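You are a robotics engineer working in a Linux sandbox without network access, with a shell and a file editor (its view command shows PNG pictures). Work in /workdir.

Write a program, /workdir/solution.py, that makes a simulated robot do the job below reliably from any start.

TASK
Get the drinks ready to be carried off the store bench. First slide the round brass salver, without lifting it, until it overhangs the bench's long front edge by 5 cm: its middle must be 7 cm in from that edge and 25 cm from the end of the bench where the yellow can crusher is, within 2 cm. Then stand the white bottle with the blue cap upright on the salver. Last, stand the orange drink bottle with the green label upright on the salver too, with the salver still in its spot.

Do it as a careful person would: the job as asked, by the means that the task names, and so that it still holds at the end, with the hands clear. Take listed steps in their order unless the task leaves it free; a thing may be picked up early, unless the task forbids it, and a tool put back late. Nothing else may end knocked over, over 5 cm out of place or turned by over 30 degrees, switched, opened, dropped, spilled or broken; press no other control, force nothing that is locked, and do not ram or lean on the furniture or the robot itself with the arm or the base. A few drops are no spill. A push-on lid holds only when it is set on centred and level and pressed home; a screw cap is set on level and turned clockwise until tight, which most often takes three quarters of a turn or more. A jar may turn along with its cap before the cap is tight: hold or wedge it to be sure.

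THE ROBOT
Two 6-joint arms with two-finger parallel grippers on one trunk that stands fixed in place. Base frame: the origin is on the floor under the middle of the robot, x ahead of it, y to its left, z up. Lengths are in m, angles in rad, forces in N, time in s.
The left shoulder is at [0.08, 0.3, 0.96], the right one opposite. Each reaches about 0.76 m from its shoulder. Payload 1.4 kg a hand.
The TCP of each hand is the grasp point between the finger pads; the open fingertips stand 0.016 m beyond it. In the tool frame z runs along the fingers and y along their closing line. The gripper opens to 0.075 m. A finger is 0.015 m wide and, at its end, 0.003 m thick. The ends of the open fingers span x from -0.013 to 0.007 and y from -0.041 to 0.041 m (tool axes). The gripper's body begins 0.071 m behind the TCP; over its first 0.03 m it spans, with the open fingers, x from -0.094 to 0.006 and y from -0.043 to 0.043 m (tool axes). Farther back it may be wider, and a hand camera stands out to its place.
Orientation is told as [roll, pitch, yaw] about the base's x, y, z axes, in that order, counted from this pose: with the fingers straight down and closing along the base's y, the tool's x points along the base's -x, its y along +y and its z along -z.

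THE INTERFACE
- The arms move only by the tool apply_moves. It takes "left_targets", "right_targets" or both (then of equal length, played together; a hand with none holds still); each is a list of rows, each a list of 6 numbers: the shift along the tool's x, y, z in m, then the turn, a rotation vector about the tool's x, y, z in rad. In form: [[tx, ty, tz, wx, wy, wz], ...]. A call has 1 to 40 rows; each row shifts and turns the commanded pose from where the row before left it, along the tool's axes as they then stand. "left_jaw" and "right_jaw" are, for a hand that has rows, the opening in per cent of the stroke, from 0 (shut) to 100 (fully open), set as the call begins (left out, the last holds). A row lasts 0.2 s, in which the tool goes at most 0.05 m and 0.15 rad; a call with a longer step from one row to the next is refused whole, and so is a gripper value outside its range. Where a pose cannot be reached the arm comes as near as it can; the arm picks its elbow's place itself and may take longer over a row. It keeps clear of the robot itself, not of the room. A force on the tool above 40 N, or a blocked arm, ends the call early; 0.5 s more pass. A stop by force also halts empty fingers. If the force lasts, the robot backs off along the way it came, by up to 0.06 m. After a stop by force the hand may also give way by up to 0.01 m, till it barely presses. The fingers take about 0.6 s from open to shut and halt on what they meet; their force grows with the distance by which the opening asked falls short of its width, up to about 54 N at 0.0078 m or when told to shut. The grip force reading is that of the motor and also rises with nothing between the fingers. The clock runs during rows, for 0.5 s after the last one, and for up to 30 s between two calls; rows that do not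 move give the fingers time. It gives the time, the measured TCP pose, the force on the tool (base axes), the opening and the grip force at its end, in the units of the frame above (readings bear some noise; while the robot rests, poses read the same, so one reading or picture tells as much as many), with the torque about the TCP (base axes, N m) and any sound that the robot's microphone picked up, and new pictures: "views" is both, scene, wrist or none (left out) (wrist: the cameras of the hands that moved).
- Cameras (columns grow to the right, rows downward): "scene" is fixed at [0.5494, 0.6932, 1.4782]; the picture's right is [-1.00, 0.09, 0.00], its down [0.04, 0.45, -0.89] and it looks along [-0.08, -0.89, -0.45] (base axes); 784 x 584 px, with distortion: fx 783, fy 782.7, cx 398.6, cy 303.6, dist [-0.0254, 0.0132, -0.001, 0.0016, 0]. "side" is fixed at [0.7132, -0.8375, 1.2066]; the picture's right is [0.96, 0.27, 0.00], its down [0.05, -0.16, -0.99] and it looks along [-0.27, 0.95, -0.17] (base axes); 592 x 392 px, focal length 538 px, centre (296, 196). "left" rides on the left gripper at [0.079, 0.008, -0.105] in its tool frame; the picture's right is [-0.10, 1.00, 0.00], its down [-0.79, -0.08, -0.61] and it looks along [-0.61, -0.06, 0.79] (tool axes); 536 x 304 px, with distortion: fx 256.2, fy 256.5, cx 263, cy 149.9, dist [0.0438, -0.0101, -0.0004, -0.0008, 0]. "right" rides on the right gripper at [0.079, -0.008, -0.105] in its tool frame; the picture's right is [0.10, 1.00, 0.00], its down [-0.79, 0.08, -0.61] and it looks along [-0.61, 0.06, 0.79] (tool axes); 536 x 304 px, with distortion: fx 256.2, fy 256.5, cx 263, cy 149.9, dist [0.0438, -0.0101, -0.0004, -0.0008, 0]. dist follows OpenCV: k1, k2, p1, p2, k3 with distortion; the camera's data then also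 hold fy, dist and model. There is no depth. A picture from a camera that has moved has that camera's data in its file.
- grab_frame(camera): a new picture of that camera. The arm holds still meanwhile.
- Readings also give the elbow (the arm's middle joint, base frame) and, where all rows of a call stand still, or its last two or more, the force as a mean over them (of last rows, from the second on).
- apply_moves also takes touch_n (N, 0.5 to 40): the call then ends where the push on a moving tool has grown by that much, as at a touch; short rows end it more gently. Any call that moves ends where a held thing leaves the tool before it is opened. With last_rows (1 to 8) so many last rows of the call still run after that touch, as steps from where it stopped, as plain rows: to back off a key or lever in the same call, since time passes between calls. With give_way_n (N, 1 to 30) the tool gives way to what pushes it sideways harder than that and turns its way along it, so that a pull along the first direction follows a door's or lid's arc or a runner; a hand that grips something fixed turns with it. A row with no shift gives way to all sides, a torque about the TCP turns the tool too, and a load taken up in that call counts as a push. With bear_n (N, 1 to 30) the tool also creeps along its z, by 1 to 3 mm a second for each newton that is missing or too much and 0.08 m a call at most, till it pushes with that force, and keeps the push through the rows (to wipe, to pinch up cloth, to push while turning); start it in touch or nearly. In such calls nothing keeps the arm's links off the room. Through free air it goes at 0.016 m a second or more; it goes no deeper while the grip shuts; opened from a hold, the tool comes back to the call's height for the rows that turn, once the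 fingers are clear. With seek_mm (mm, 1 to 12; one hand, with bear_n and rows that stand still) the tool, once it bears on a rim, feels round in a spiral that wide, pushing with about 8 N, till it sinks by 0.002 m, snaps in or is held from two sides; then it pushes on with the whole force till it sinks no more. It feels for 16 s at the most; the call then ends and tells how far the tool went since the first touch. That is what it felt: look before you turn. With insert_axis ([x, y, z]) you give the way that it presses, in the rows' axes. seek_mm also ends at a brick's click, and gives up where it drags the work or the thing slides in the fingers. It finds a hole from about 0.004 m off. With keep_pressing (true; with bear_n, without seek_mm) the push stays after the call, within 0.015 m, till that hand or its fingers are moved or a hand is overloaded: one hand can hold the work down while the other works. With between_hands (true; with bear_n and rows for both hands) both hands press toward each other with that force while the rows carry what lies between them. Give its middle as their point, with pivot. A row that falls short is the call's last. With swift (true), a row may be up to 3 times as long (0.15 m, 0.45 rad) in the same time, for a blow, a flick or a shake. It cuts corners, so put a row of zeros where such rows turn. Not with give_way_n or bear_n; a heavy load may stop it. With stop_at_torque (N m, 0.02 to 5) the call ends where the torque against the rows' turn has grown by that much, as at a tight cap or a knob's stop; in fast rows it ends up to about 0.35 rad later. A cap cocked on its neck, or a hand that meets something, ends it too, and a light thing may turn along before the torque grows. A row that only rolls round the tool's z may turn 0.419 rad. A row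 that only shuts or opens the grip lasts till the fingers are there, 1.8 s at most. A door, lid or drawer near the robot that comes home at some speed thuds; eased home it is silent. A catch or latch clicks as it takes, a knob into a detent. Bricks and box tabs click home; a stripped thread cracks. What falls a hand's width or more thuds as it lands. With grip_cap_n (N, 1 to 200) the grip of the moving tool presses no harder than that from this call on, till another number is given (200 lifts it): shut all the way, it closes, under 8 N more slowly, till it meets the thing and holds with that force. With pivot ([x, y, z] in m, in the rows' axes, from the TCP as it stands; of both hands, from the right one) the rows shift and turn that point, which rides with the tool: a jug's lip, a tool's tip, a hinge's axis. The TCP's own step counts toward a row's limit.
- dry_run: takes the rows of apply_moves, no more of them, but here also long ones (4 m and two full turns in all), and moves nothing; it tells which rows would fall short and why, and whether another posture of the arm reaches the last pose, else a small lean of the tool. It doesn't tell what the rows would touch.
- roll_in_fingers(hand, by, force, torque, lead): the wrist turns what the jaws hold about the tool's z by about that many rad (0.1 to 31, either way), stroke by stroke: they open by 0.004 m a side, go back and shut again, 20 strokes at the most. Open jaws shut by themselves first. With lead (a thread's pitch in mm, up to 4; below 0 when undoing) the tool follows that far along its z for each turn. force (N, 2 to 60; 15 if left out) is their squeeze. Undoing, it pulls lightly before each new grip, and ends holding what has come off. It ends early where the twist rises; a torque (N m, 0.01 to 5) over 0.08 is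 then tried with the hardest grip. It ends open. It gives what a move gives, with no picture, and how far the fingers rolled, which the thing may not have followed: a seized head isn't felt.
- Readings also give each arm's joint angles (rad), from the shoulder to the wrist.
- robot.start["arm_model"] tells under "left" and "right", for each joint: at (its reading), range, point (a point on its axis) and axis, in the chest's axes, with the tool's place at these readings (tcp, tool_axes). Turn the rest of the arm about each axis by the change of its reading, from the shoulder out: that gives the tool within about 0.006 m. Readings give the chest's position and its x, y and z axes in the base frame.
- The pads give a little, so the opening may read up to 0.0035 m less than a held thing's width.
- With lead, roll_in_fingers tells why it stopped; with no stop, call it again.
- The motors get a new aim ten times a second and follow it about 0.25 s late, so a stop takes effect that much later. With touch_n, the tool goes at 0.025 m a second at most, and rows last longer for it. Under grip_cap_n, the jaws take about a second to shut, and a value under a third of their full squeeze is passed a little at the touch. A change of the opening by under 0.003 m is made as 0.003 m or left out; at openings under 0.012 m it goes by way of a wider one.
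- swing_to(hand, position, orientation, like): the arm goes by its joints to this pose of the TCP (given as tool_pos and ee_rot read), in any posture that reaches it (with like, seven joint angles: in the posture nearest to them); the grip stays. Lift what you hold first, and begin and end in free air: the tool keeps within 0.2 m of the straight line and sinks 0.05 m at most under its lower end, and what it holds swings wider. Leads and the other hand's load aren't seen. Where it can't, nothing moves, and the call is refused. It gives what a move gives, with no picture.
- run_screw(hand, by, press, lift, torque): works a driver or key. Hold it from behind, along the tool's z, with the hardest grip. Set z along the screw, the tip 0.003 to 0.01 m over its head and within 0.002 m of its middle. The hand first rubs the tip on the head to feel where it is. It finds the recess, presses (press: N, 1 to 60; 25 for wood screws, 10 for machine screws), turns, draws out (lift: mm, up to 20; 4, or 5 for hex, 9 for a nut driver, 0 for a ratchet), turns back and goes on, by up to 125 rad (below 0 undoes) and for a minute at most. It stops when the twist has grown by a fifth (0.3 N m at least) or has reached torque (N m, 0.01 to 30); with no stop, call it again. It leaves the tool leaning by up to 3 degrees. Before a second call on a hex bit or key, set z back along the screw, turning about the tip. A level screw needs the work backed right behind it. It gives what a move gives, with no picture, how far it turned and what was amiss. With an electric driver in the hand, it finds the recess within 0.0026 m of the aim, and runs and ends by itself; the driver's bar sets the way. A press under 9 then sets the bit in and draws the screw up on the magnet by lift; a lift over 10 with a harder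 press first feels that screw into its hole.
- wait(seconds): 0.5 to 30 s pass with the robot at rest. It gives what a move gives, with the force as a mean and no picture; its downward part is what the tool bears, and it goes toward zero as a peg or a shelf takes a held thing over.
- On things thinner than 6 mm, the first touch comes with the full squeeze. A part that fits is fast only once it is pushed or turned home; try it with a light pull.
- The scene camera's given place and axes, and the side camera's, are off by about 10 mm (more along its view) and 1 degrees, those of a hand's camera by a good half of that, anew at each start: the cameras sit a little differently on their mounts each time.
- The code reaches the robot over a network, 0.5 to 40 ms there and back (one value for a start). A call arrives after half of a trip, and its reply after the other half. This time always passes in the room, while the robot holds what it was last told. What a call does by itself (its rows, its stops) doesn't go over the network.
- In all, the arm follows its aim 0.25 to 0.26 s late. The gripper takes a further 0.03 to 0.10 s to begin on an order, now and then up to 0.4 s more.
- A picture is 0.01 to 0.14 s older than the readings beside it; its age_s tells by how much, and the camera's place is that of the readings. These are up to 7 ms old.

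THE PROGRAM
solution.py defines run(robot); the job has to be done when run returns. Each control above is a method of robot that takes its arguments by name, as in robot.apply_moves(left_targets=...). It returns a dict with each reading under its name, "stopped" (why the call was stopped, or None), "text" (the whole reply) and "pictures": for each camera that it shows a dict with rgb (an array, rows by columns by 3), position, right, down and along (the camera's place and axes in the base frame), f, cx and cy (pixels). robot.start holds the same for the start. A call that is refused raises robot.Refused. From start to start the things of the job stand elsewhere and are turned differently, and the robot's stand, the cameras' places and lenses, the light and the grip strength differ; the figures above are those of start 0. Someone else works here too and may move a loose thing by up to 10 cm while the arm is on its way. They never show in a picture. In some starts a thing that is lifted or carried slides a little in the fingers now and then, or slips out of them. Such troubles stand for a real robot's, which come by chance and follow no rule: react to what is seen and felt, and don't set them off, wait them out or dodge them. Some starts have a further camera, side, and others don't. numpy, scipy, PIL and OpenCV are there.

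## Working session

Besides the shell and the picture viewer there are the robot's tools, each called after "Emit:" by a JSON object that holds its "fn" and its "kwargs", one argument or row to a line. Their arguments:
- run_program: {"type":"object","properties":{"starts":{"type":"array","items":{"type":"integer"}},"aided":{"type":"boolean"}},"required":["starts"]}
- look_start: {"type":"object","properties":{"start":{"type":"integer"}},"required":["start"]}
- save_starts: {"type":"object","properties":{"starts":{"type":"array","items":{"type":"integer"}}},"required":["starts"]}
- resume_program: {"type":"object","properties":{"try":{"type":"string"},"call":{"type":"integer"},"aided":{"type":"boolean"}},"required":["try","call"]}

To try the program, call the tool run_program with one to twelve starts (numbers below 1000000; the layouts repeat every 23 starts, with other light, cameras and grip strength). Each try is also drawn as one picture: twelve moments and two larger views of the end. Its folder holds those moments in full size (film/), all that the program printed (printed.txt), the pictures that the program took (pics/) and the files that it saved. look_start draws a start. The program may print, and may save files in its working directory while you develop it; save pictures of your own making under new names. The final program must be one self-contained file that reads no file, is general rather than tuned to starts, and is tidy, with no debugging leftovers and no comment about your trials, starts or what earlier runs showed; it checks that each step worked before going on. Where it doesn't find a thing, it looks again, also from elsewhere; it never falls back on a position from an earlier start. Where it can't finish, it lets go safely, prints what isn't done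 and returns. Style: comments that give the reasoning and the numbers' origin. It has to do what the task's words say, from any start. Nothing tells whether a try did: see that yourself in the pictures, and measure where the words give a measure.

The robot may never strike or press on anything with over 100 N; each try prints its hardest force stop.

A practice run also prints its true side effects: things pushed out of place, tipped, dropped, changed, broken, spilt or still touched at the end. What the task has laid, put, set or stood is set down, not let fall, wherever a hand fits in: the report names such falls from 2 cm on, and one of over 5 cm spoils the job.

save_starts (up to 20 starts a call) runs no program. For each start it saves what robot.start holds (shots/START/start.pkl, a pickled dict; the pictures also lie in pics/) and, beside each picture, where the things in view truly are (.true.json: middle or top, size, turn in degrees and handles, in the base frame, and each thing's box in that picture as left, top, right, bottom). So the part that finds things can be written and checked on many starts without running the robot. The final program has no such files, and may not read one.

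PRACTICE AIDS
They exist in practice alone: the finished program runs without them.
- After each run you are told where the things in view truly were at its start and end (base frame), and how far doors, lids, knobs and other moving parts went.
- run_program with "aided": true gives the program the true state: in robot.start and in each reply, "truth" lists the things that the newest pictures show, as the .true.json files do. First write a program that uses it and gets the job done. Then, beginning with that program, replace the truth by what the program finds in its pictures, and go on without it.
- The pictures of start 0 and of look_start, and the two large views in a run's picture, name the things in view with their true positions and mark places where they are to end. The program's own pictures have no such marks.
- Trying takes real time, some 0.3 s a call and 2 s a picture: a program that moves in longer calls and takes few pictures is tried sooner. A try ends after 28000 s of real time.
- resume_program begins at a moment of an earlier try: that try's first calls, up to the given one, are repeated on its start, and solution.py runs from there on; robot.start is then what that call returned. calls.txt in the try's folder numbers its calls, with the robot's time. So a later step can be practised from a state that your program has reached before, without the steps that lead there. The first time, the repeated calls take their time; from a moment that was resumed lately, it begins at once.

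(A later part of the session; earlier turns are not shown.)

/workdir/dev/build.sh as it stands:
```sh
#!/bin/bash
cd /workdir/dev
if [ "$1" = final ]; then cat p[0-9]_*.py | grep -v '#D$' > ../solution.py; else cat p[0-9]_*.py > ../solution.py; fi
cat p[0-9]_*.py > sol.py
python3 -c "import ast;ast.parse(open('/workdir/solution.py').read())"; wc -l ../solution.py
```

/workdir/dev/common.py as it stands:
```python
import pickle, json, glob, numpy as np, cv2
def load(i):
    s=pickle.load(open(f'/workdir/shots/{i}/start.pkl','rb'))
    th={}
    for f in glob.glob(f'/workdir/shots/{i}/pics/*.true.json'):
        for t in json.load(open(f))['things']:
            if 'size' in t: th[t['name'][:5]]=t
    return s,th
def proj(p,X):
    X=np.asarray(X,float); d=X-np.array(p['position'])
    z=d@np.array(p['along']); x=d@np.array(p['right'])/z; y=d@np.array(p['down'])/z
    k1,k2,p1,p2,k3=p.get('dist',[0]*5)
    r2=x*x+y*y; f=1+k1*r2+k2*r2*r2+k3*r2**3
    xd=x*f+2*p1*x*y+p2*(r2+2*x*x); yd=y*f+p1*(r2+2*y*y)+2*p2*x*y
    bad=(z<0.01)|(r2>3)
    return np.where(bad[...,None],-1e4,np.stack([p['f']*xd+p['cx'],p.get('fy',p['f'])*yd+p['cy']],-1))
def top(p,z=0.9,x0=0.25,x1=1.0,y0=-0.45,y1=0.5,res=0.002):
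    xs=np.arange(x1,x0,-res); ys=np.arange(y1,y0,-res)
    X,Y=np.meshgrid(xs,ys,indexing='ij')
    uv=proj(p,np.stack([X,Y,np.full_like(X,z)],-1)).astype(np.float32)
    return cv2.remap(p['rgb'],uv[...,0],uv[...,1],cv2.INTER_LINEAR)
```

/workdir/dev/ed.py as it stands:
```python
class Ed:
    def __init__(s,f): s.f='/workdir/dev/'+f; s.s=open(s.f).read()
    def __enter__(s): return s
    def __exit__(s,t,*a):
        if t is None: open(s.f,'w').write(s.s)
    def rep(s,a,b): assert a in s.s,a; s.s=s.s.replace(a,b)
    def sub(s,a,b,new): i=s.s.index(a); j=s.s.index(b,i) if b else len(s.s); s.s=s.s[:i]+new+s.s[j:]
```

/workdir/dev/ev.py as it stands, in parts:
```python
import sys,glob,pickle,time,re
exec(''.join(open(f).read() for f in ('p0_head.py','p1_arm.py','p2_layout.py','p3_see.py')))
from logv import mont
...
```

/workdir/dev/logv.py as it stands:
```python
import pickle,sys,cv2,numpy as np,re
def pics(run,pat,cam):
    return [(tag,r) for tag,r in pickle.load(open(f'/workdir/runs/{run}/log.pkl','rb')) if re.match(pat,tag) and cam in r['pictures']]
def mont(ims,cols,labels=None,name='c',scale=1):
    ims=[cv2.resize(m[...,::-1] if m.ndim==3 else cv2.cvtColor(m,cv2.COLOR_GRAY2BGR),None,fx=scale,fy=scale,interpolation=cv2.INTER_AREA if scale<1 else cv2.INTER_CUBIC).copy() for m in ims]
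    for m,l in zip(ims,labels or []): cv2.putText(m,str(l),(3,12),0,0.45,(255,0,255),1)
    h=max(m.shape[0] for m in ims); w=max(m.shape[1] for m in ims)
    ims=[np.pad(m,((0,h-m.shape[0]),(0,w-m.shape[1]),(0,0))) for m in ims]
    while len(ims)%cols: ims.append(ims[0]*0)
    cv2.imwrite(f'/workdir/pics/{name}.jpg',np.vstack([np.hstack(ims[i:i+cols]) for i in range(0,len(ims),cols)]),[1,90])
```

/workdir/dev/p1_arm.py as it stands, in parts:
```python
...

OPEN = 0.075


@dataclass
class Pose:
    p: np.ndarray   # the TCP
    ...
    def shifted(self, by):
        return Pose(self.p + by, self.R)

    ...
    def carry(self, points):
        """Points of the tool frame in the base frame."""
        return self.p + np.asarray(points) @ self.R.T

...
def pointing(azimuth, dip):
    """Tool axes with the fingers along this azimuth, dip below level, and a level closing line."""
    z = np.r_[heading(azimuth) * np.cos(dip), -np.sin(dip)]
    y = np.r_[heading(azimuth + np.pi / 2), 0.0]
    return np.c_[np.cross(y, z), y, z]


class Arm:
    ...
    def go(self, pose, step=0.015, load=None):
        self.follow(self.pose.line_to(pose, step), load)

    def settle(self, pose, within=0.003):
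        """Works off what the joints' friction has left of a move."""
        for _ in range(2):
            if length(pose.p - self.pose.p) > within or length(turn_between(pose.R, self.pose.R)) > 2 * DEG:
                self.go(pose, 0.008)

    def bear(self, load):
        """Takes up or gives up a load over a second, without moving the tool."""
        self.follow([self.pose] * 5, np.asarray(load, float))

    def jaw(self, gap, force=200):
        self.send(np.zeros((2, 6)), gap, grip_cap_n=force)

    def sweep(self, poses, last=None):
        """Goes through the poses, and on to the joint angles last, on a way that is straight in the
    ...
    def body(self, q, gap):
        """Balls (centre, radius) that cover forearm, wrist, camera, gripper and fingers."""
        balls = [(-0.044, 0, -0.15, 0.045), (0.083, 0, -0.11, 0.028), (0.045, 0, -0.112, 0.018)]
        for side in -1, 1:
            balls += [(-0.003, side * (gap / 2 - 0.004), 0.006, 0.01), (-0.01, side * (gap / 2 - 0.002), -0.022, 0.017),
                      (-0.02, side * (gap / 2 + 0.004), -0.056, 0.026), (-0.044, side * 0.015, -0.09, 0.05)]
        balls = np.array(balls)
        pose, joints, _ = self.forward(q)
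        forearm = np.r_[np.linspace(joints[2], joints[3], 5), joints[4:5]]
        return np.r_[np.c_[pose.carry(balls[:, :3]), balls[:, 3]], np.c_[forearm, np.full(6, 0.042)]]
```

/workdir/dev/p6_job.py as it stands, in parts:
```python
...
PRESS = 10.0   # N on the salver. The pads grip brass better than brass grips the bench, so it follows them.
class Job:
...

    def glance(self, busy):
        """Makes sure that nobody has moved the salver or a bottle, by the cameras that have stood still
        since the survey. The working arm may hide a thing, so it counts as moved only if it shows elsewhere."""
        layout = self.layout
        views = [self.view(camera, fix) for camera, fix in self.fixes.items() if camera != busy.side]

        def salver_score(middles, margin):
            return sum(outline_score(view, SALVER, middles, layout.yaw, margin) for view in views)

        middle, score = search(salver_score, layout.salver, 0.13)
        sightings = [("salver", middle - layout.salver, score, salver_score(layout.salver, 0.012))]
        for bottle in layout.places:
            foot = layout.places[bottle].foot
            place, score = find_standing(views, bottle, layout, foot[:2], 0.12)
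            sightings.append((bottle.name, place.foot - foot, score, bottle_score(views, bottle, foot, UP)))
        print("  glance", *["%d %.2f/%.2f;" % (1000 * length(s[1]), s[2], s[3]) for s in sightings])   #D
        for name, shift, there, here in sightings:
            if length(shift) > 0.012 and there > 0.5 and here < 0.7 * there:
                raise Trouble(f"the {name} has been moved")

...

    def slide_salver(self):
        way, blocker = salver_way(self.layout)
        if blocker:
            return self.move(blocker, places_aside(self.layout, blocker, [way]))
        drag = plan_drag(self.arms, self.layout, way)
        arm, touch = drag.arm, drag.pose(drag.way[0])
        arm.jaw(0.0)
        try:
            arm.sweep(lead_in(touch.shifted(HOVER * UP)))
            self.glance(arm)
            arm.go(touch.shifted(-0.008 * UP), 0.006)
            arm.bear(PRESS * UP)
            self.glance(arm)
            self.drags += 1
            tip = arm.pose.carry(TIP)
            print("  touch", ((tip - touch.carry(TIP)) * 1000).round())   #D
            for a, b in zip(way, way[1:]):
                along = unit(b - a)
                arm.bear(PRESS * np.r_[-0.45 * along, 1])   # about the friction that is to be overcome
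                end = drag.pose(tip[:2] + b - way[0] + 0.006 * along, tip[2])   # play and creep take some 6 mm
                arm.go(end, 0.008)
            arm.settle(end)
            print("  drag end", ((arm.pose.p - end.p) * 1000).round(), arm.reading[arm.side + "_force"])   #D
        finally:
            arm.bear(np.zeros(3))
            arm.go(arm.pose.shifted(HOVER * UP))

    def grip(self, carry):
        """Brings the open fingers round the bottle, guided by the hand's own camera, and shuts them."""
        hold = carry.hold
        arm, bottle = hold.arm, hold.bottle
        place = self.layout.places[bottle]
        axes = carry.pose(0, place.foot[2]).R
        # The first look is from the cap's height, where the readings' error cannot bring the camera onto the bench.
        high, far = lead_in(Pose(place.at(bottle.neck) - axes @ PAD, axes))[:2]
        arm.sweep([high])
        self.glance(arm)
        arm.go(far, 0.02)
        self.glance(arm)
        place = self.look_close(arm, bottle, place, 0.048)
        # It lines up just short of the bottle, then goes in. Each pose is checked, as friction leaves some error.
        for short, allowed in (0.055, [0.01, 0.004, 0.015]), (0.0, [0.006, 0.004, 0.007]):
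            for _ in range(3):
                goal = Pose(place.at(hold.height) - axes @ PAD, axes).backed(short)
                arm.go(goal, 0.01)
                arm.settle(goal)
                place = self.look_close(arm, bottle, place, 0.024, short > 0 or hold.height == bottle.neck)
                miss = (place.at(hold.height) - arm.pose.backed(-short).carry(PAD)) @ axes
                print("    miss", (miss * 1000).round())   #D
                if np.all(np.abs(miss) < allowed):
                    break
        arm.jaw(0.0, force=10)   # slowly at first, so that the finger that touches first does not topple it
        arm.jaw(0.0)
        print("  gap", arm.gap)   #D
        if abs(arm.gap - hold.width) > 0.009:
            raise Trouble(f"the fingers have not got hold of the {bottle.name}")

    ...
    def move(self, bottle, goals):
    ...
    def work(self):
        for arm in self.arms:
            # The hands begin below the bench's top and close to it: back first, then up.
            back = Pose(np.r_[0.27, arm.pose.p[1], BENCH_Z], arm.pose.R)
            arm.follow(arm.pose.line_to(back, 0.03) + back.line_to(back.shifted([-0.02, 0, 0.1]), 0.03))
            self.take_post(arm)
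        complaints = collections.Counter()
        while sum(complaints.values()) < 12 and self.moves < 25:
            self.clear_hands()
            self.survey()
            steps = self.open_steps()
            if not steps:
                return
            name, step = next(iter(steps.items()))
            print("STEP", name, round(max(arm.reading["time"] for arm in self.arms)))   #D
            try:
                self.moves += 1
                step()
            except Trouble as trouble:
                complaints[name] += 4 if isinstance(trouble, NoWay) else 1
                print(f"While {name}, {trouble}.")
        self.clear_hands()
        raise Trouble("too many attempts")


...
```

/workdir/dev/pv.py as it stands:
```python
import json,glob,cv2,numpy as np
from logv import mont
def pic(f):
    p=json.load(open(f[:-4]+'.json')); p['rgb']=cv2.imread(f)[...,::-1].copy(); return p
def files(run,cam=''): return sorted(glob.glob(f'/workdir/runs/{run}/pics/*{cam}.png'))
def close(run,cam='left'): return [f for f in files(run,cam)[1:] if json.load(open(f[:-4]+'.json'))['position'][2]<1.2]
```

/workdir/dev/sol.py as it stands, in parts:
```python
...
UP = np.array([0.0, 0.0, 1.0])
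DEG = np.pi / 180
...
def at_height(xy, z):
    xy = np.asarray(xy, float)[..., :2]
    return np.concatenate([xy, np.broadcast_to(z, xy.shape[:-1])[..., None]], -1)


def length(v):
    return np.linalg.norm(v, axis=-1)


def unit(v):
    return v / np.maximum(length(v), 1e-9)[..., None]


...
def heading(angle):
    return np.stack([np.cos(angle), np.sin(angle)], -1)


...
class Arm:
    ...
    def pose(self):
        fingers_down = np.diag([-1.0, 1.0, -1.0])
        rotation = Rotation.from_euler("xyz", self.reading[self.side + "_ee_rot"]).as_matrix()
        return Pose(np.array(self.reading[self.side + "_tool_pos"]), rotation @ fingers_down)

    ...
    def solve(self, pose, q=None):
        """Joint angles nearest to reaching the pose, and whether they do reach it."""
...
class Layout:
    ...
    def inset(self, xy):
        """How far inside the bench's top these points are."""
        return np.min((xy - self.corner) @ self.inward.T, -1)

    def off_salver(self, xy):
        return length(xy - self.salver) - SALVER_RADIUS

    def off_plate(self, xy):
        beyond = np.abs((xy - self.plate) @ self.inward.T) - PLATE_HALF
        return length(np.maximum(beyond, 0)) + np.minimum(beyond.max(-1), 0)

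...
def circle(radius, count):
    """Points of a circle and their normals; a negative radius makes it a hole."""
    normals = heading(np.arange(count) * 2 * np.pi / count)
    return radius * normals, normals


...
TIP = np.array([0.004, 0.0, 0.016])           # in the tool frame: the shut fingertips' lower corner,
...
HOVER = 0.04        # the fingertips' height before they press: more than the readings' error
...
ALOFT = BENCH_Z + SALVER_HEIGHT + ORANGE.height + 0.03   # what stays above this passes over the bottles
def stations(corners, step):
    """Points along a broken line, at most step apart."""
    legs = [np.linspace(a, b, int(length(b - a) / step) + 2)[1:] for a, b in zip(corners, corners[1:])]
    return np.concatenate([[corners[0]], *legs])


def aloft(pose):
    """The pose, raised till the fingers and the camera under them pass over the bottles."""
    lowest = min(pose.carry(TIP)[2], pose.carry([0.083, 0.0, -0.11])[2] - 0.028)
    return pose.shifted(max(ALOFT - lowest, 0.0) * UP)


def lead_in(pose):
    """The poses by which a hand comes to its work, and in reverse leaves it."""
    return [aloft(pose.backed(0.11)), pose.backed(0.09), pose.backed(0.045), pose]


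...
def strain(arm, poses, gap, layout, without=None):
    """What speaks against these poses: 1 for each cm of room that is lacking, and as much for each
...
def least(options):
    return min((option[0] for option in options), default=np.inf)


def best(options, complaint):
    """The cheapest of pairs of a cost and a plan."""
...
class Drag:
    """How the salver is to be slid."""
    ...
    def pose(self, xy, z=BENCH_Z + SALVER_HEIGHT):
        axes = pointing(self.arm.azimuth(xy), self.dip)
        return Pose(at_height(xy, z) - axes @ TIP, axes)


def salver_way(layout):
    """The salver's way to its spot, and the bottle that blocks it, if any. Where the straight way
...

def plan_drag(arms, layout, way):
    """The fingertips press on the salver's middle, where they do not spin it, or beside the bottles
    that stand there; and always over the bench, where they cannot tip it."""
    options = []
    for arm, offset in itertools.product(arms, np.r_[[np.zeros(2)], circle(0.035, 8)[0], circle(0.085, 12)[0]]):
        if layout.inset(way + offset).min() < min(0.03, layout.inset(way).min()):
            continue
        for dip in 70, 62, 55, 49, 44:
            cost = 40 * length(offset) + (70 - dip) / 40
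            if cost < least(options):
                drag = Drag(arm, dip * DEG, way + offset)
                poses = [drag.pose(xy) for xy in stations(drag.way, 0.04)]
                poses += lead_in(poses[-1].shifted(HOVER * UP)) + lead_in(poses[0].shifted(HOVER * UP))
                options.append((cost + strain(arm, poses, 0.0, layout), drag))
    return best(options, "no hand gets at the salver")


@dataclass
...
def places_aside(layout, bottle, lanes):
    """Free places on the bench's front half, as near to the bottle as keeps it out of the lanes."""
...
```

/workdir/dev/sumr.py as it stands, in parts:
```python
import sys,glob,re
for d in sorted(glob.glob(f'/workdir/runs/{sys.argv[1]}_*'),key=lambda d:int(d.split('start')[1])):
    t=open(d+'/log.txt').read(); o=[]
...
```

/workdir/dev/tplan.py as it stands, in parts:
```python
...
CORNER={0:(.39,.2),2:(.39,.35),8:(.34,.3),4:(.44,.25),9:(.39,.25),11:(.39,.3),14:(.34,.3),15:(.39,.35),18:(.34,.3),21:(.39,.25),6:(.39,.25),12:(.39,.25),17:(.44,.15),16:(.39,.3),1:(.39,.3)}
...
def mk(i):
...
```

```bash
cd /workdir/dev && python3 sumr.py 013 | cut -c1-330; grep -v "bottle \[\|shares\|glance" ../runs/013_start5/log.txt | head -24 | cut -c1-220; head -40 ../runs/013_start5/calls.txt | cut -c1-140 | tail -32
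```

```text
0 (50,-204) R49d !! (46,-271) R49d (50,-234) R49d (36,-64) R49d (9,-2) R49d (-1,2) L24W.. g53 z2 z2 z-2 z12 s2 (-8,6) L-8On... g25 z-7 z0 z-1 z-2 z1 z-3 s4 (-7,7)
1 (46,-194) R49d (42,-154) R49d !! (34,-89) L49d (2,2) L24W.. g53 z-0 z3 z0 z7 s1 (0,3) L24O.. g58 z-6 z-15 z-3 z8 s1 (1,1)
3 (53,-153) R49d (53,-153) R49d (50,-141) R49d (50,-134) R49d (50,-134) R49d (51,-132) R49d !! (51,-133) R49d (50,-132) R49d (47,-116) R49d (45,-98) R49d !! (42,-82) R49d (57,-106) R49d (51,-91) R49d !! (53,-94) R49d (52,-94) R49d (51,-94) R49d !! (53,-96) R49d (55,-99) R49d (52,-92) R49d (55,-96) R49d !! (55,-93) R49d (59,-104)
5 (35,-132) R44d (36,-132) R44d (36,-132) R44d (36,-132) R44d (36,-132) R44d (37,-132) R44d !! (40,-133) R44d (40,-134) R44d !! (40,-134) R44d !! (44,-137) R44d (45,-138) R44d !! (47,-140) R44d (47,-140) R44d (48,-140) R44d !! (51,-142) R44d !! (53,-144) R44d (53,-144) R44d (52,-144) R44d !! (51,-144) R44d !! (55,-151) R44d (52,
6 (28,-136) R49d (7,0) L24W.. g53 z1 z1 z-2 z13 s1 (8,-0) L24O... g59 z-5 z-5 z-7 z3 s11 s0 (6,-1)
7 (36,-160) R49d (2,2) L24W.. g53 z1 z8 z2 z9 s2 (2,2) L18O.. g58 z-6 z-10 z-3 z6 s2 (2,1)
9 (58,-180) R49d (7,1) L24W.. g54 z-1 z7 z1 z11 s1 (7,1) L24O.. g57 z-8 z-3 z-3 z2 s6 (7,1)
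10 (29,-83) L49d (2,-2) L24W... g52 z-1 z10 s2 (2,-3) L24O... g59 <slip: gap 0.026 here 0 safe 0 of 20> s0 !! (2,-3) L24O.. g59 z-3 z-9 z-4 z6 s1 (2,-1)
12 (50,-203) R49d !! (68,-261) R49d (12,-11) R49d (11,2) L49d (0,2) L24W.. g53 z-0 z2 z-1 z10 s1 (1,1) L13O... g57 z-8 z-9 z-4 z6 s1 (3,1)
13 (41,-126) R49d (1,1) L24W.. g54 z2 z3 z-4 z9 s1 (1,2) L18O.. g57 z-7 z-7 z2 z0 s3 (1,1)
14 (48,-157) R49d (5,4) RESURVEY (5,6) L55d (4,-6) L55d (1,-2) L24W.. g53 z-7 z2 z-1 z4 s2 (1,-1) L24O.. g59 z-3 z-0 z-6 z6 s2 (1,-2)
15 (41,-101) L49d (0,3) L24W.. g52 z-2 z5 z-7 z5 s2 (-0,3) L0On.. g26 z-6 z-17 z-5 z3 s1 (-0,3)
SURVEY salver [ 0.558 -0.079] off [  35. -132.] corner [0.452 0.302] plate [0.357 0.3  ]
STEP sliding the salver to its spot 15
  plan cost 2.1 right dip 44 h 0 [0. 0.] [ 0.523 -0.079  0.488  0.052  0.488  0.052]
  touch [ 5.  2. -8.]
  drag end [ -9.   3. -14.] [-0.5, -5.9, 5.0]
SURVEY salver [ 0.561 -0.08 ] off [  36. -132.] corner [0.454 0.302] plate [0.358 0.3  ]
STEP sliding the salver to its spot 50
  plan cost 2.1 right dip 44 h 0 [0. 0.] [ 0.526 -0.08   0.49   0.052  0.49   0.052]
  touch [ 3.  2. -8.]
  drag end [-13.   6. -14.] [-5.0, -9.0, 7.7]
SURVEY salver [ 0.559 -0.08 ] off [  36. -132.] corner [0.453 0.302] plate [0.358 0.3  ]
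STEP sliding the salver to its spot 85
  plan cost 2.1 right dip 44 h 0 [0. 0.] [ 0.524 -0.08   0.488  0.052  0.488  0.052]
  touch [ 1.  1. -8.]
  drag end [-13.  11. -14.] [-5.4, -9.9, 6.8]
SURVEY salver [ 0.56  -0.079] off [  36. -132.] corner [0.452 0.302] plate [0.358 0.299]
STEP sliding the salver to its spot 119
  plan cost 2.1 right dip 44 h 0 [0. 0.] [ 0.525 -0.079  0.488  0.053  0.488  0.053]
  touch [ 4.  2. -8.]
  drag end [-12.   3. -15.] [-4.9, -10.0, 6.5]
SURVEY salver [ 0.56  -0.081] off [  36. -132.] corner [0.453 0.301] plate [0.358 0.299]
STEP sliding the salver to its spot 154
  plan cost 2.1 right dip 44 h 0 [0. 0.] [ 0.525 -0.081  0.488  0.051  0.488  0.051]
  touch [ 5.  3. -8.]
9 26.3 s apply_moves
10 26.4 s grab_frame
11 26.4 s grab_frame
12 28.9 s apply_moves
13 30.4 s apply_moves
14 30.4 s grab_frame
15 30.5 s grab_frame
16 32.1 s apply_moves
17 35.6 s apply_moves
18 37.2 s apply_moves
19 38.5 s apply_moves
20 40.0 s apply_moves
21 41.1 s apply_moves
22 43.1 s apply_moves
23 48.8 s apply_moves
24 50.1 s apply_moves
25 50.1 s grab_frame
26 50.2 s grab_frame
27 50.2 s grab_frame
28 54.4 s apply_moves
29 60.7 s apply_moves
30 60.7 s grab_frame
31 60.8 s grab_frame
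32 63.2 s apply_moves
33 64.9 s apply_moves
34 64.9 s grab_frame
35 65.0 s grab_frame
36 66.6 s apply_moves
37 70.2 s apply_moves
38 71.7 s apply_moves
39 73.0 s apply_moves
40 74.5 s apply_moves
```

View /workdir/runs/013_start5/film.png

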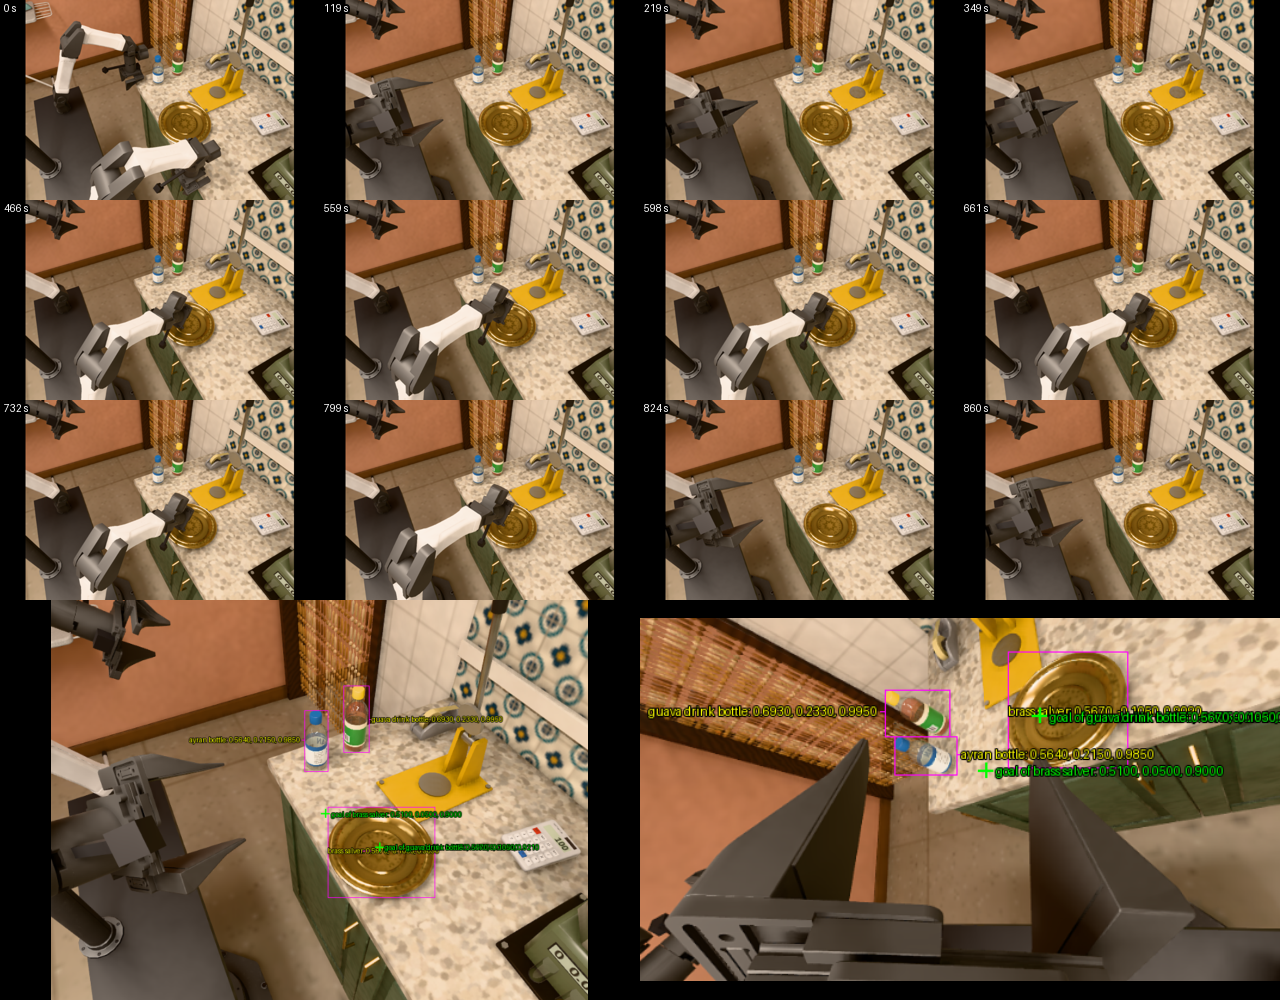

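```bash
cd /workdir/dev && python3 -c "
import cv2,numpy as np,glob
a=cv2.imread('../runs/013_start5/pics/014_scene.png'); b=cv2.imread(sorted(glob.glob('../runs/013_start3/pics/01[45]_scene.png'))[0])
cv2.imwrite('../pics/c.jpg',np.hstack([a,b]))"; for s in 0 1 3 6 7 9 12 13 14; do echo $s $(grep "touch\|drag end" ../runs/013_start$s/log.txt | head -8 | tr -d '\n' | tr -s ' ' | sed 's/drag end/e/g; s/touch/| t/g'); done
```

```text
0 | t [ 2. 2. -6.] e [-23. 22. -14.] [-3.0, -4.6, 6.6] | t [ 3. 1. -6.] e [3. 4. 1.] [0.8, -3.5, 6.4] | t [ 6. 1. -5.] e [1. 3. 0.] [1.0, -3.4, 8.5] | t [ 5. 3. -4.] e [ 1. 2. -1.] [6.6, 1.0, 9.5]
1 | t [ 1. -1. -7.] e [-17. 14. -14.] [-1.6, -5.1, 7.5] | t [ 1. -1. -6.] | t [10. -6. 9.] e [ 1. 1. -2.] [2.6, -4.7, 8.6]
3 | t [ 6. 1. -14.] e [-19. 12. -15.] [1.9, -2.2, 6.4] | t [ -3. -1. -13.] e [-19. 13. -16.] [-5.1, -3.7, 1.2] | t [ -1. -1. -13.] e [-25. 14. -15.] [-0.8, -1.7, 3.9] | t [ 0. -1. -13.] e [-20. 12. -15.] [2.6, 0.0, 3.0]
6 | t [5. 3. 5.] e [5. 4. 1.] [1.1, -3.8, 9.0]
7 | t [ 1. 1. -4.] e [2. 5. 2.] [2.2, -1.6, 7.5]
9 | t [ 3. 1. -4.] e [3. 3. 1.] [0.2, -4.3, 7.6]
12 | t [13. 0. 10.] e [3. 2. 1.] [3.7, -1.7, 10.8] | t [12. 9. 10.] e [ 2. 2. -0.] [3.0, -3.4, 9.2] | t [ 6. -7. 2.] e [-1. -1. -0.] [1.5, 1.8, 8.7]
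13 | t [5. 3. 1.] e [0. 4. 1.] [3.2, -1.1, 7.5]
14 | t [ 4. 4. -1.] e [3. 6. 2.] [4.5, -1.0, 7.5] | t [ 7. -5. 5.] e [ 2. -2. -0.] [3.2, 4.8, 14.9] | t [ 7. -5. 5.] e [-2. 2. -1.] [3.8, -4.2, 11.4][ WARN:0@0.015] global loadsave.cpp:275 findDecoder imread_('../runs/013_start5/pics/014_scene.png'): can't open/read file: check file path/integrity
Traceback (most recent call last):
  File "<string>", line 3, in <module>
    a=cv2.imread('../runs/013_start5/pics/014_scene.png'); b=cv2.imread(sorted(glob.glob('../runs/013_start3/pics/01[45]_scene.png'))[0])
                                                                        ~~~~~~~~~~~~~~~~~~~~~~~~~~~~~~~~~~~~~~~~~~~~~~~~~~~~~~~~~~~~~^^^
IndexError: list index out of range
```

View /workdir/pics/c.jpg

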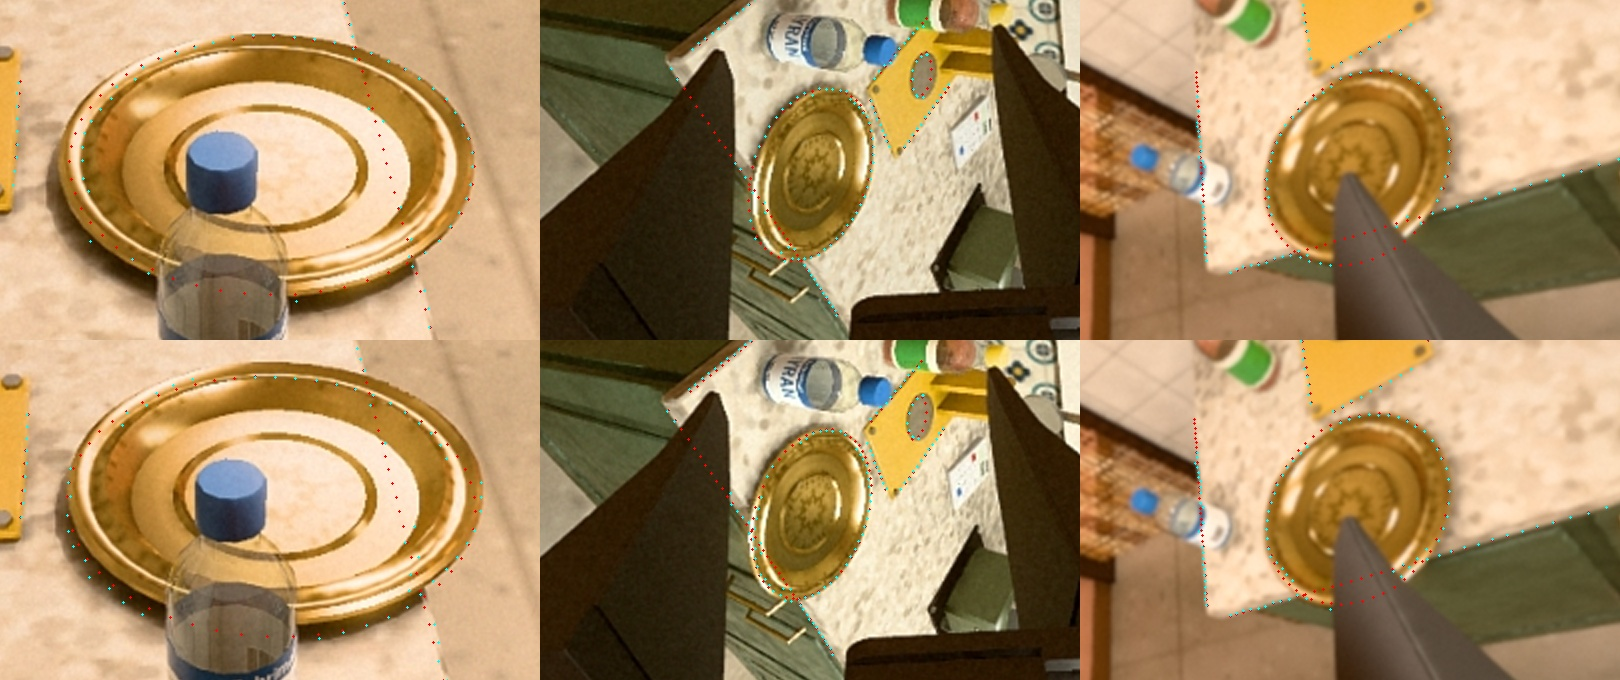

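```bash
cd /workdir/dev && ls ../runs/013_start5/pics | grep png | head -14 | tr '\n' ' '; ls ../runs/013_start5/film ../runs/013_start3/film | tr '\n' ' '; python3 -c "
import cv2,numpy as np,glob
from pv import *
a=cv2.imread(files('013_start5','scene')[3]); b=cv2.imread(files('013_start3','scene')[3])
cv2.imwrite('../pics/c.jpg',np.hstack([a,b]))"
```

```text
000_left.png 000_right.png 000_scene.png 000_side.png 007_scene.png 008_left.png 009_right.png 013_scene.png 014_left.png 017_scene.png 018_left.png 031_scene.png 032_left.png 033_right.png ../runs/013_start3/film: 00_0s.png 01_117s.png 02_215s.png 03_348s.png 04_459s.png 05_552s.png 06_589s.png 07_654s.png 08_720s.png 09_780s.png 10_801s.png 11_834s.png  ../runs/013_start5/film: 00_0s.png 01_119s.png 02_219s.png 03_349s.png 04_466s.png 05_559s.png 06_598s.png 07_661s.png 08_732s.png 09_799s.png 10_824s.png 11_860s.png 
```

View /workdir/pics/c.jpg

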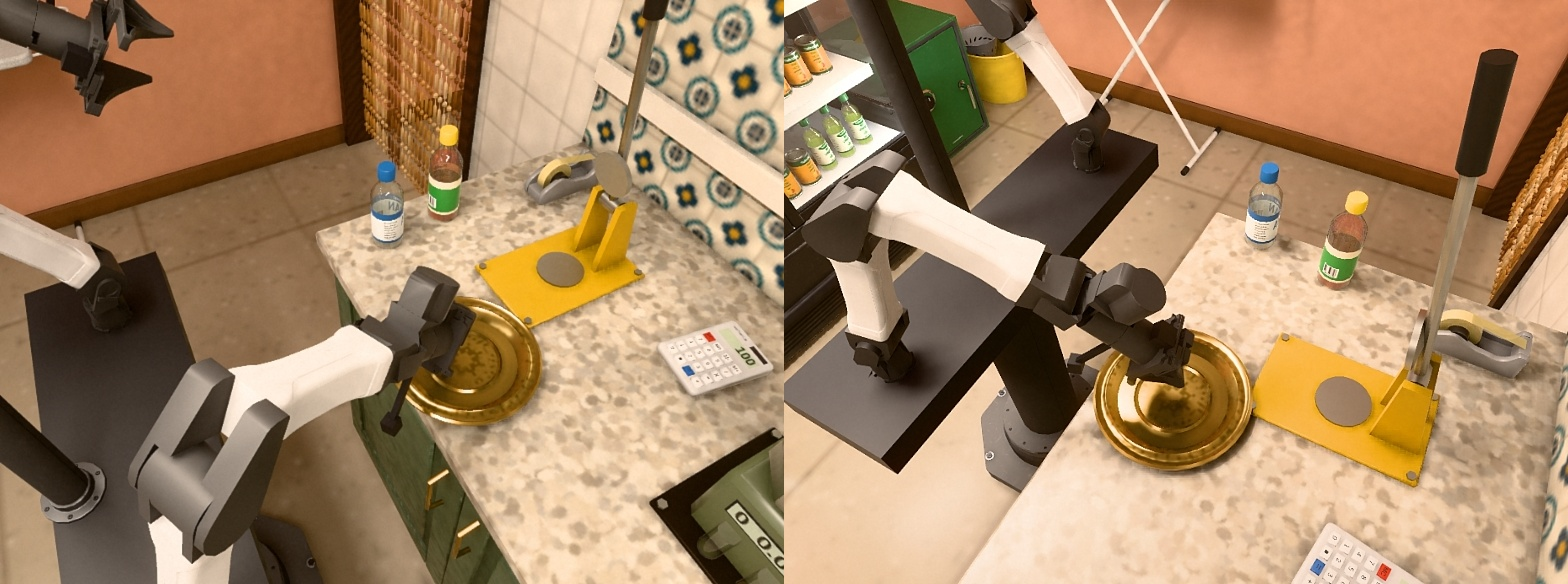

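```bash
cd /workdir/dev && cat tplan.py; cat > /tmp/r.py <<'EOF'
import sys; sys.path.insert(0,'/workdir/dev')
import pickle,numpy as np,sol
from sol import *
np.set_printoptions(precision=2, suppress=True, linewidth=200)
class R: start=pickle.load(open('/workdir/shots/5/start.pkl','rb'))
a=Arm(R,'right'); print(a.foot,a.range.T)
for dip in 44,49,55,58,62,66,70,80,90:
    d=Drag(a,dip*DEG,None); last=None
    for r in np.arange(0.3,0.7,0.005):
        q,ok=a.solve(d.pose(a.foot+[r,0],0.918+0.04)); q2,ok2=a.solve(d.pose(a.foot+[r,0],0.918))
        q3,ok3=a.solve(lead_in(d.pose(a.foot+[r,0],0.918+0.04))[0])
        if ok and ok2: last=(r,q)
        if ok and ok2 and q[2]>0.75: l2=r
        if ok3: l3=r
    print(dip,last,round(l2,3),round(l3,3))
EOF
python3 /tmp/r.py; python3 - <<'EOF'
import json
for i in range(23):
    t={x['name']:x.get('centre') for x in json.load(open(f'/workdir/shots/{i}/pics/000_scene.true.json'))['things']}
    print(i,t['brass salver'][:2],end='; ')
EOF
```

```text
from sol import *
import pickle,time,sys,glob,json
from common import load
np.set_printoptions(precision=3,suppress=True,linewidth=200)
CORNER={0:(.39,.2),2:(.39,.35),8:(.34,.3),4:(.44,.25),9:(.39,.25),11:(.39,.3),14:(.34,.3),15:(.39,.35),18:(.34,.3),21:(.39,.25),6:(.39,.25),12:(.39,.25),17:(.44,.15),16:(.39,.3),1:(.39,.3)}
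class F: start=load(0)[0]
arms=[Arm(F,'right'),Arm(F,'left')]
def mk(i):
    s,th=load(i); lay=Layout(); lay.corner=np.array(CORNER[i])+[.004,0]; lay.plate=np.array(CORNER[i])+[.362,-.3]; lay.salver=np.array(th['brass']['centre'][:2])
    lay.places={b:Place(at_height(th[n]['centre'],.9),UP) for b,n in ((WHITE,'ayran'),(ORANGE,'guava'))}; return lay
if __name__=='__main__':
  for i in sorted(CORNER):
    lay=mk(i); t=time.time(); way,bl=salver_way(lay); print(i,len(way),bl)
    try:
        plan_drag(arms,lay,way); lay.salver=lay.spot
        for b in (WHITE,ORANGE):
            c=plan_carry(arms,lay,b,places_on_salver(lay,b)); lay.places[b]=Place(at_height(c.way[-1],.918),UP)
    except Trouble as e: print('  !!',e)
    print('  t %.1f'%(time.time()-t))
[ 0.06 -0.3 ] [[-2.58 -1.54  0.03 -1.54  0.03 -2.06]
 [ 3.02  2.06  3.05  1.54  3.11  2.06]]
44 (np.float64(0.6400000000000003), array([0.  , 1.05, 0.45, 0.84, 1.57, 0.  ])) 0.62 0.585
49 (np.float64(0.6150000000000002), array([0.  , 1.02, 0.45, 0.95, 1.57, 0.  ])) 0.595 0.545
55 (np.float64(0.5850000000000002), array([0.  , 1.  , 0.44, 1.09, 1.57, 0.  ])) 0.565 0.49
58 (np.float64(0.5700000000000003), array([0.  , 0.99, 0.43, 1.16, 1.57, 0.  ])) 0.55 0.45
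62 (np.float64(0.5500000000000003), array([0.  , 0.99, 0.42, 1.25, 1.57, 0.  ])) 0.53 0.45
66 (np.float64(0.5300000000000002), array([0.  , 0.98, 0.41, 1.33, 1.57, 0.  ])) 0.51 0.45
70 (np.float64(0.5100000000000002), array([0.  , 0.97, 0.41, 1.41, 1.57, 0.  ])) 0.49 0.45
80 (np.float64(0.4550000000000001), array([0.  , 0.86, 0.6 , 1.5 , 1.57, 0.  ])) 0.44 0.45
90 (np.float64(0.38500000000000006), array([0.  , 0.68, 0.94, 1.52, 1.57, 0.  ])) 0.385 0.45
0 [0.514, -0.256]; 1 [0.51, -0.145]; 2 [0.503, 0.053]; 3 [0.518, -0.157]; 4 [0.558, -0.136]; 5 [0.55, -0.083]; 6 [0.491, -0.14]; 7 [0.5, -0.112]; 8 [0.464, -0.154]; 9 [0.524, -0.181]; 10 [0.493, -0.032]; 11 [0.506, -0.162]; 12 [0.516, -0.204]; 13 [0.504, -0.077]; 14 [0.461, -0.109]; 15 [0.505, -0.001]; 16 [0.5, -0.083]; 17 [0.56, -0.148]; 18 [0.458, -0.161]; 19 [0.5, -0.055]; 20 [0.522, -0.2]; 21 [0.499, -0.067]; 22 [0.458, -0.084]; 
```

```bash
cd /workdir/dev && cat > /tmp/e.py <<'EOF'
import sys; sys.path.insert(0,'/workdir/dev')
from ed import Ed
with Ed('p5_plan.py') as e:
    e.sub('def aloft','def lead_in','''def aloft(pose):
    """The pose, raised till the fingers and the camera under them pass over the bottles. A steep hand
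    does not reach that high, so it is tilted up."""
    x, y, z = pose.R[:, 2]
    axes = pointing(np.arctan2(y, x), min(np.arcsin(-z), 40 * DEG))
    lowest = min(axes[2] @ TIP, axes[2] @ CAMERA[:3] - CAMERA[3])
    return Pose(at_height(pose.p, max(pose.p[2], ALOFT - lowest)), axes)


''')
    e.sub('def plan_drag','@dataclass\nclass Hold','''def plan_drag(arms, layout, way):
    """The fingertips press near the salver's middle, where they hardly spin it, and always over the
    bench, where they cannot tip it. They stand steeply, as they skid below about 50 degrees. Where
    neither arm reaches both ends of the way, one does the first half."""
    way, options = stations(way, 0.06), []
    offsets = np.r_[[np.zeros(2)], circle(0.03, 12)[0], circle(0.055, 12)[0], circle(0.085, 12)[0]]
    for count, offset, dip, arm in itertools.product({len(way), len(way) // 2 + 1}, offsets, (70, 65, 60), arms):
        cost = 3 * (count < len(way)) + 40 * length(offset) + (70 - dip) / 10
        drag = Drag(arm, dip * DEG, way[:count] + offset)
        if cost < least(options) and layout.inset(drag.way).min() >= min(0.03, layout.inset(way).min()):
            poses = [drag.pose(xy) for xy in stations(drag.way, 0.04)]
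            poses += lead_in(poses[-1].shifted(HOVER * UP)) + lead_in(poses[0].shifted(HOVER * UP))
            options.append((cost + strain(arm, poses, 0.0, layout), drag))
    return best(options, "no hand gets at the salver")


''')
with Ed('p1_arm.py') as e:
    e.rep('OPEN = 0.075\n','OPEN = 0.075\nCAMERA = np.array([0.083, 0.0, -0.11, 0.028])   # a ball round the hand\'s camera, in the tool frame\n')
    e.rep('(0.083, 0, -0.11, 0.028)','CAMERA')
with Ed('p6_job.py') as e:
    e.sub('    def slide_salver','    def grip','''    def drag(self, plan):
        """Presses the shut fingertips on the salver and draws it along, in legs too short for them to
        skid off its rim unseen."""
        arm, touch = plan.arm, plan.pose(plan.way[0])
        arm.jaw(0.0)
        arm.sweep(lead_in(touch.shifted(HOVER * UP)))
        self.glance(arm)
        try:
            arm.go(touch.shifted(-0.008 * UP), 0.006)
            arm.bear(PRESS * UP)
            self.glance(arm)
            self.drags += 1
            tip = arm.pose.carry(TIP)
            print("  touch", ((tip - touch.carry(TIP)) * 1000).round())   #D
            for a, b in zip(plan.way, plan.way[1:]):
                along = unit(b - a)
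                arm.bear(PRESS * np.r_[-0.45 * along, 1])   # about the friction that is to be overcome
                end = plan.pose(tip[:2] + b - plan.way[0] + 0.006 * along, tip[2])   # play and creep take some 6 mm
                arm.go(end, 0.008)
                self.layout.salver = self.layout.salver + b - a
                self.glance(arm, 0.035)
            arm.settle(end)
            print("  drag end", ((arm.pose.p - end.p) * 1000).round(), arm.reading[arm.side + "_force"])   #D
        finally:
            arm.bear(np.zeros(3))
            arm.go(arm.pose.shifted(HOVER * UP))

    def slide_salver(self):
        layout = self.layout
        way, blocker = salver_way(layout)
        if not blocker:
            try:
                return self.drag(plan_drag(self.arms, layout, way))
            except NoWay:
                blocker = min(layout.places, key=lambda bottle: layout.off_salver(layout.places[bottle].foot[:2]))
        self.move(blocker, places_aside(layout, blocker, [way]))

''')
    e.rep('def glance(self, busy):','def glance(self, busy, tolerance=0.012):')
    e.rep('if length(shift) > 0.012 and','if length(shift) > tolerance and')
    e.rep('f"the {name} has been moved"','f"the {name} is not where it should be"')
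    e.rep('''        if not blocker:
            try:
                return self.drag(plan_drag(self.arms, layout, way))
            except NoWay:''','''        if not blocker:
            try:
                self.drag(plan_drag(self.arms, layout, way))
                return
            except NoWay:''')
    e.rep('sum(complaints.values()) < 12 and self.moves < 25','sum(complaints.values()) < 9 and self.moves < 14')
with Ed('tplan.py') as e:
    e.rep('CORNER={','CORNER={3:(.39,.25),5:(.44,.3),7:(.39,.3),10:(.39,.3),13:(.39,.3),')
EOF
python3 /tmp/e.py && ./build.sh && cat > tdrag.py <<'EOF'
from tplan import *
import sol
rng=np.random.default_rng(0)
sol.print=lambda *a:None
for i in sorted(CORNER):
    o=[]
    for k in range(7):
        lay=mk(i)
        while k:
            s=lay.salver+heading(rng.uniform(0,6.28))*rng.uniform(.05,.1)
            if lay.inset(s)>0.05 and lay.off_plate(s)>0.118 and all(length(s-p.foot[:2])>0.15 for p in lay.places.values()): lay.salver=s; break
        way,bl=salver_way(lay); t=time.time()
        try:
            d=plan_drag(arms,lay,way); o.append('%s%d/%d%s%s'%(d.arm.side[0],round(d.dip/DEG),1000*length(d.way[0]-way[0]),'h' if length(d.way[-1]-d.way[0])<length(way[-1]-way[0])-.005 else '','B' if bl else ''))
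        except NoWay: o.append('NO%s'%lay.salver)
    print(i,*o,'%.1f'%(time.time()-t))
EOF
python3 tdrag.py; grep -B4 -A3 "survey:" ../runs/013_start14/log.txt | cut -c1-150
```

```text
1177 ../solution.py
0 r65/0 r65/0 r65/0 r65/0 r65/0 r65/0 r65/0 0.1
1 r60/0 r60/0 r60/0 r60/0 r60/0 r60/0 r60/0 0.1
2 l60/0 l65/0 l70/0 l70/0 l70/0 l60/0 l65/0 0.0
3 r60/0 r60/0 r60/0 r60/0 r60/0 r60/0 r60/0 0.2
4 r60/30 r60/30 r60/30 r60/30 r60/30 r60/30 r60/30 0.7
5 r60/55 l60/30 r60/54 r60/54 r60/29 l60/30 r60/54 1.2
6 r60/0 r60/0 r60/0 r60/0 r60/0 r60/0 r60/0 0.1
7 r60/0 r60/0 l60/0 r60/0 r60/0 r60/0 r60/0 0.1
8 r65/0 r65/0 r65/0 r65/0 r65/0 r65/0 r65/0 0.1
9 r60/0 r60/0 r60/0 r60/0 r60/0 r60/0 r60/0 0.2
10 r60/0 r60/0 l65/0 r60/0 r60/0 l60/0 r60/0 0.2
11 r60/0 r60/0 r60/0 r60/0 r60/0 r60/0 r60/0 0.2
12 r60/0 r60/0 r60/0 r60/0 r60/0 r60/0 r60/0 0.2
13 r60/0 l65/0 l60/0 r60/0 r60/0 r60/0 r60/0 0.1
14 r65/0 r65/0 r65/0 r65/0 r65/0 r65/0 r65/0 0.1
15 l60/0 l60/0 l65/0 l65/0 l60/0 l60/0 l65/0 0.0
16 r60/0 r60/0 l60/0 l60/0 r60/0 r60/0 r60/0 0.1
17 r60/0 r60/0 r60/0 r65/0 r65/0 r65/0 r65/0 0.1
18 r65/0 r65/0 r65/0 r65/0 r65/0 r65/0 r65/0 0.1
21 r60/0 r60/0 r60/0 r60/0 r60/0 r60/0 r60/0 0.1
  drag end [3. 6. 2.] [4.5, -1.0, 7.5]
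  shares [0.5 0.6 0.7 0.8 0.6 0.9 0.5 0.6 0.4 0.7 1.  0.8] yaw 0.4
SURVEY salver [0.421 0.052] off [5. 4.] corner [0.345 0.298] plate [0.36 0.3 ]
   white bottle [0.395 0.244 0.9  ] 0.75
  survey: the white bottle is not seen standing on the bench
  shares [0.8 0.7 0.8 0.8 0.8 0.9 0.7 0.7 0.8 0.8 1.  0.6] yaw -0.1
SURVEY salver [0.425 0.056] off [5. 6.] corner [0.35  0.301] plate [0.359 0.299]
   white bottle [0.399 0.243 0.9  ] 1.74
```

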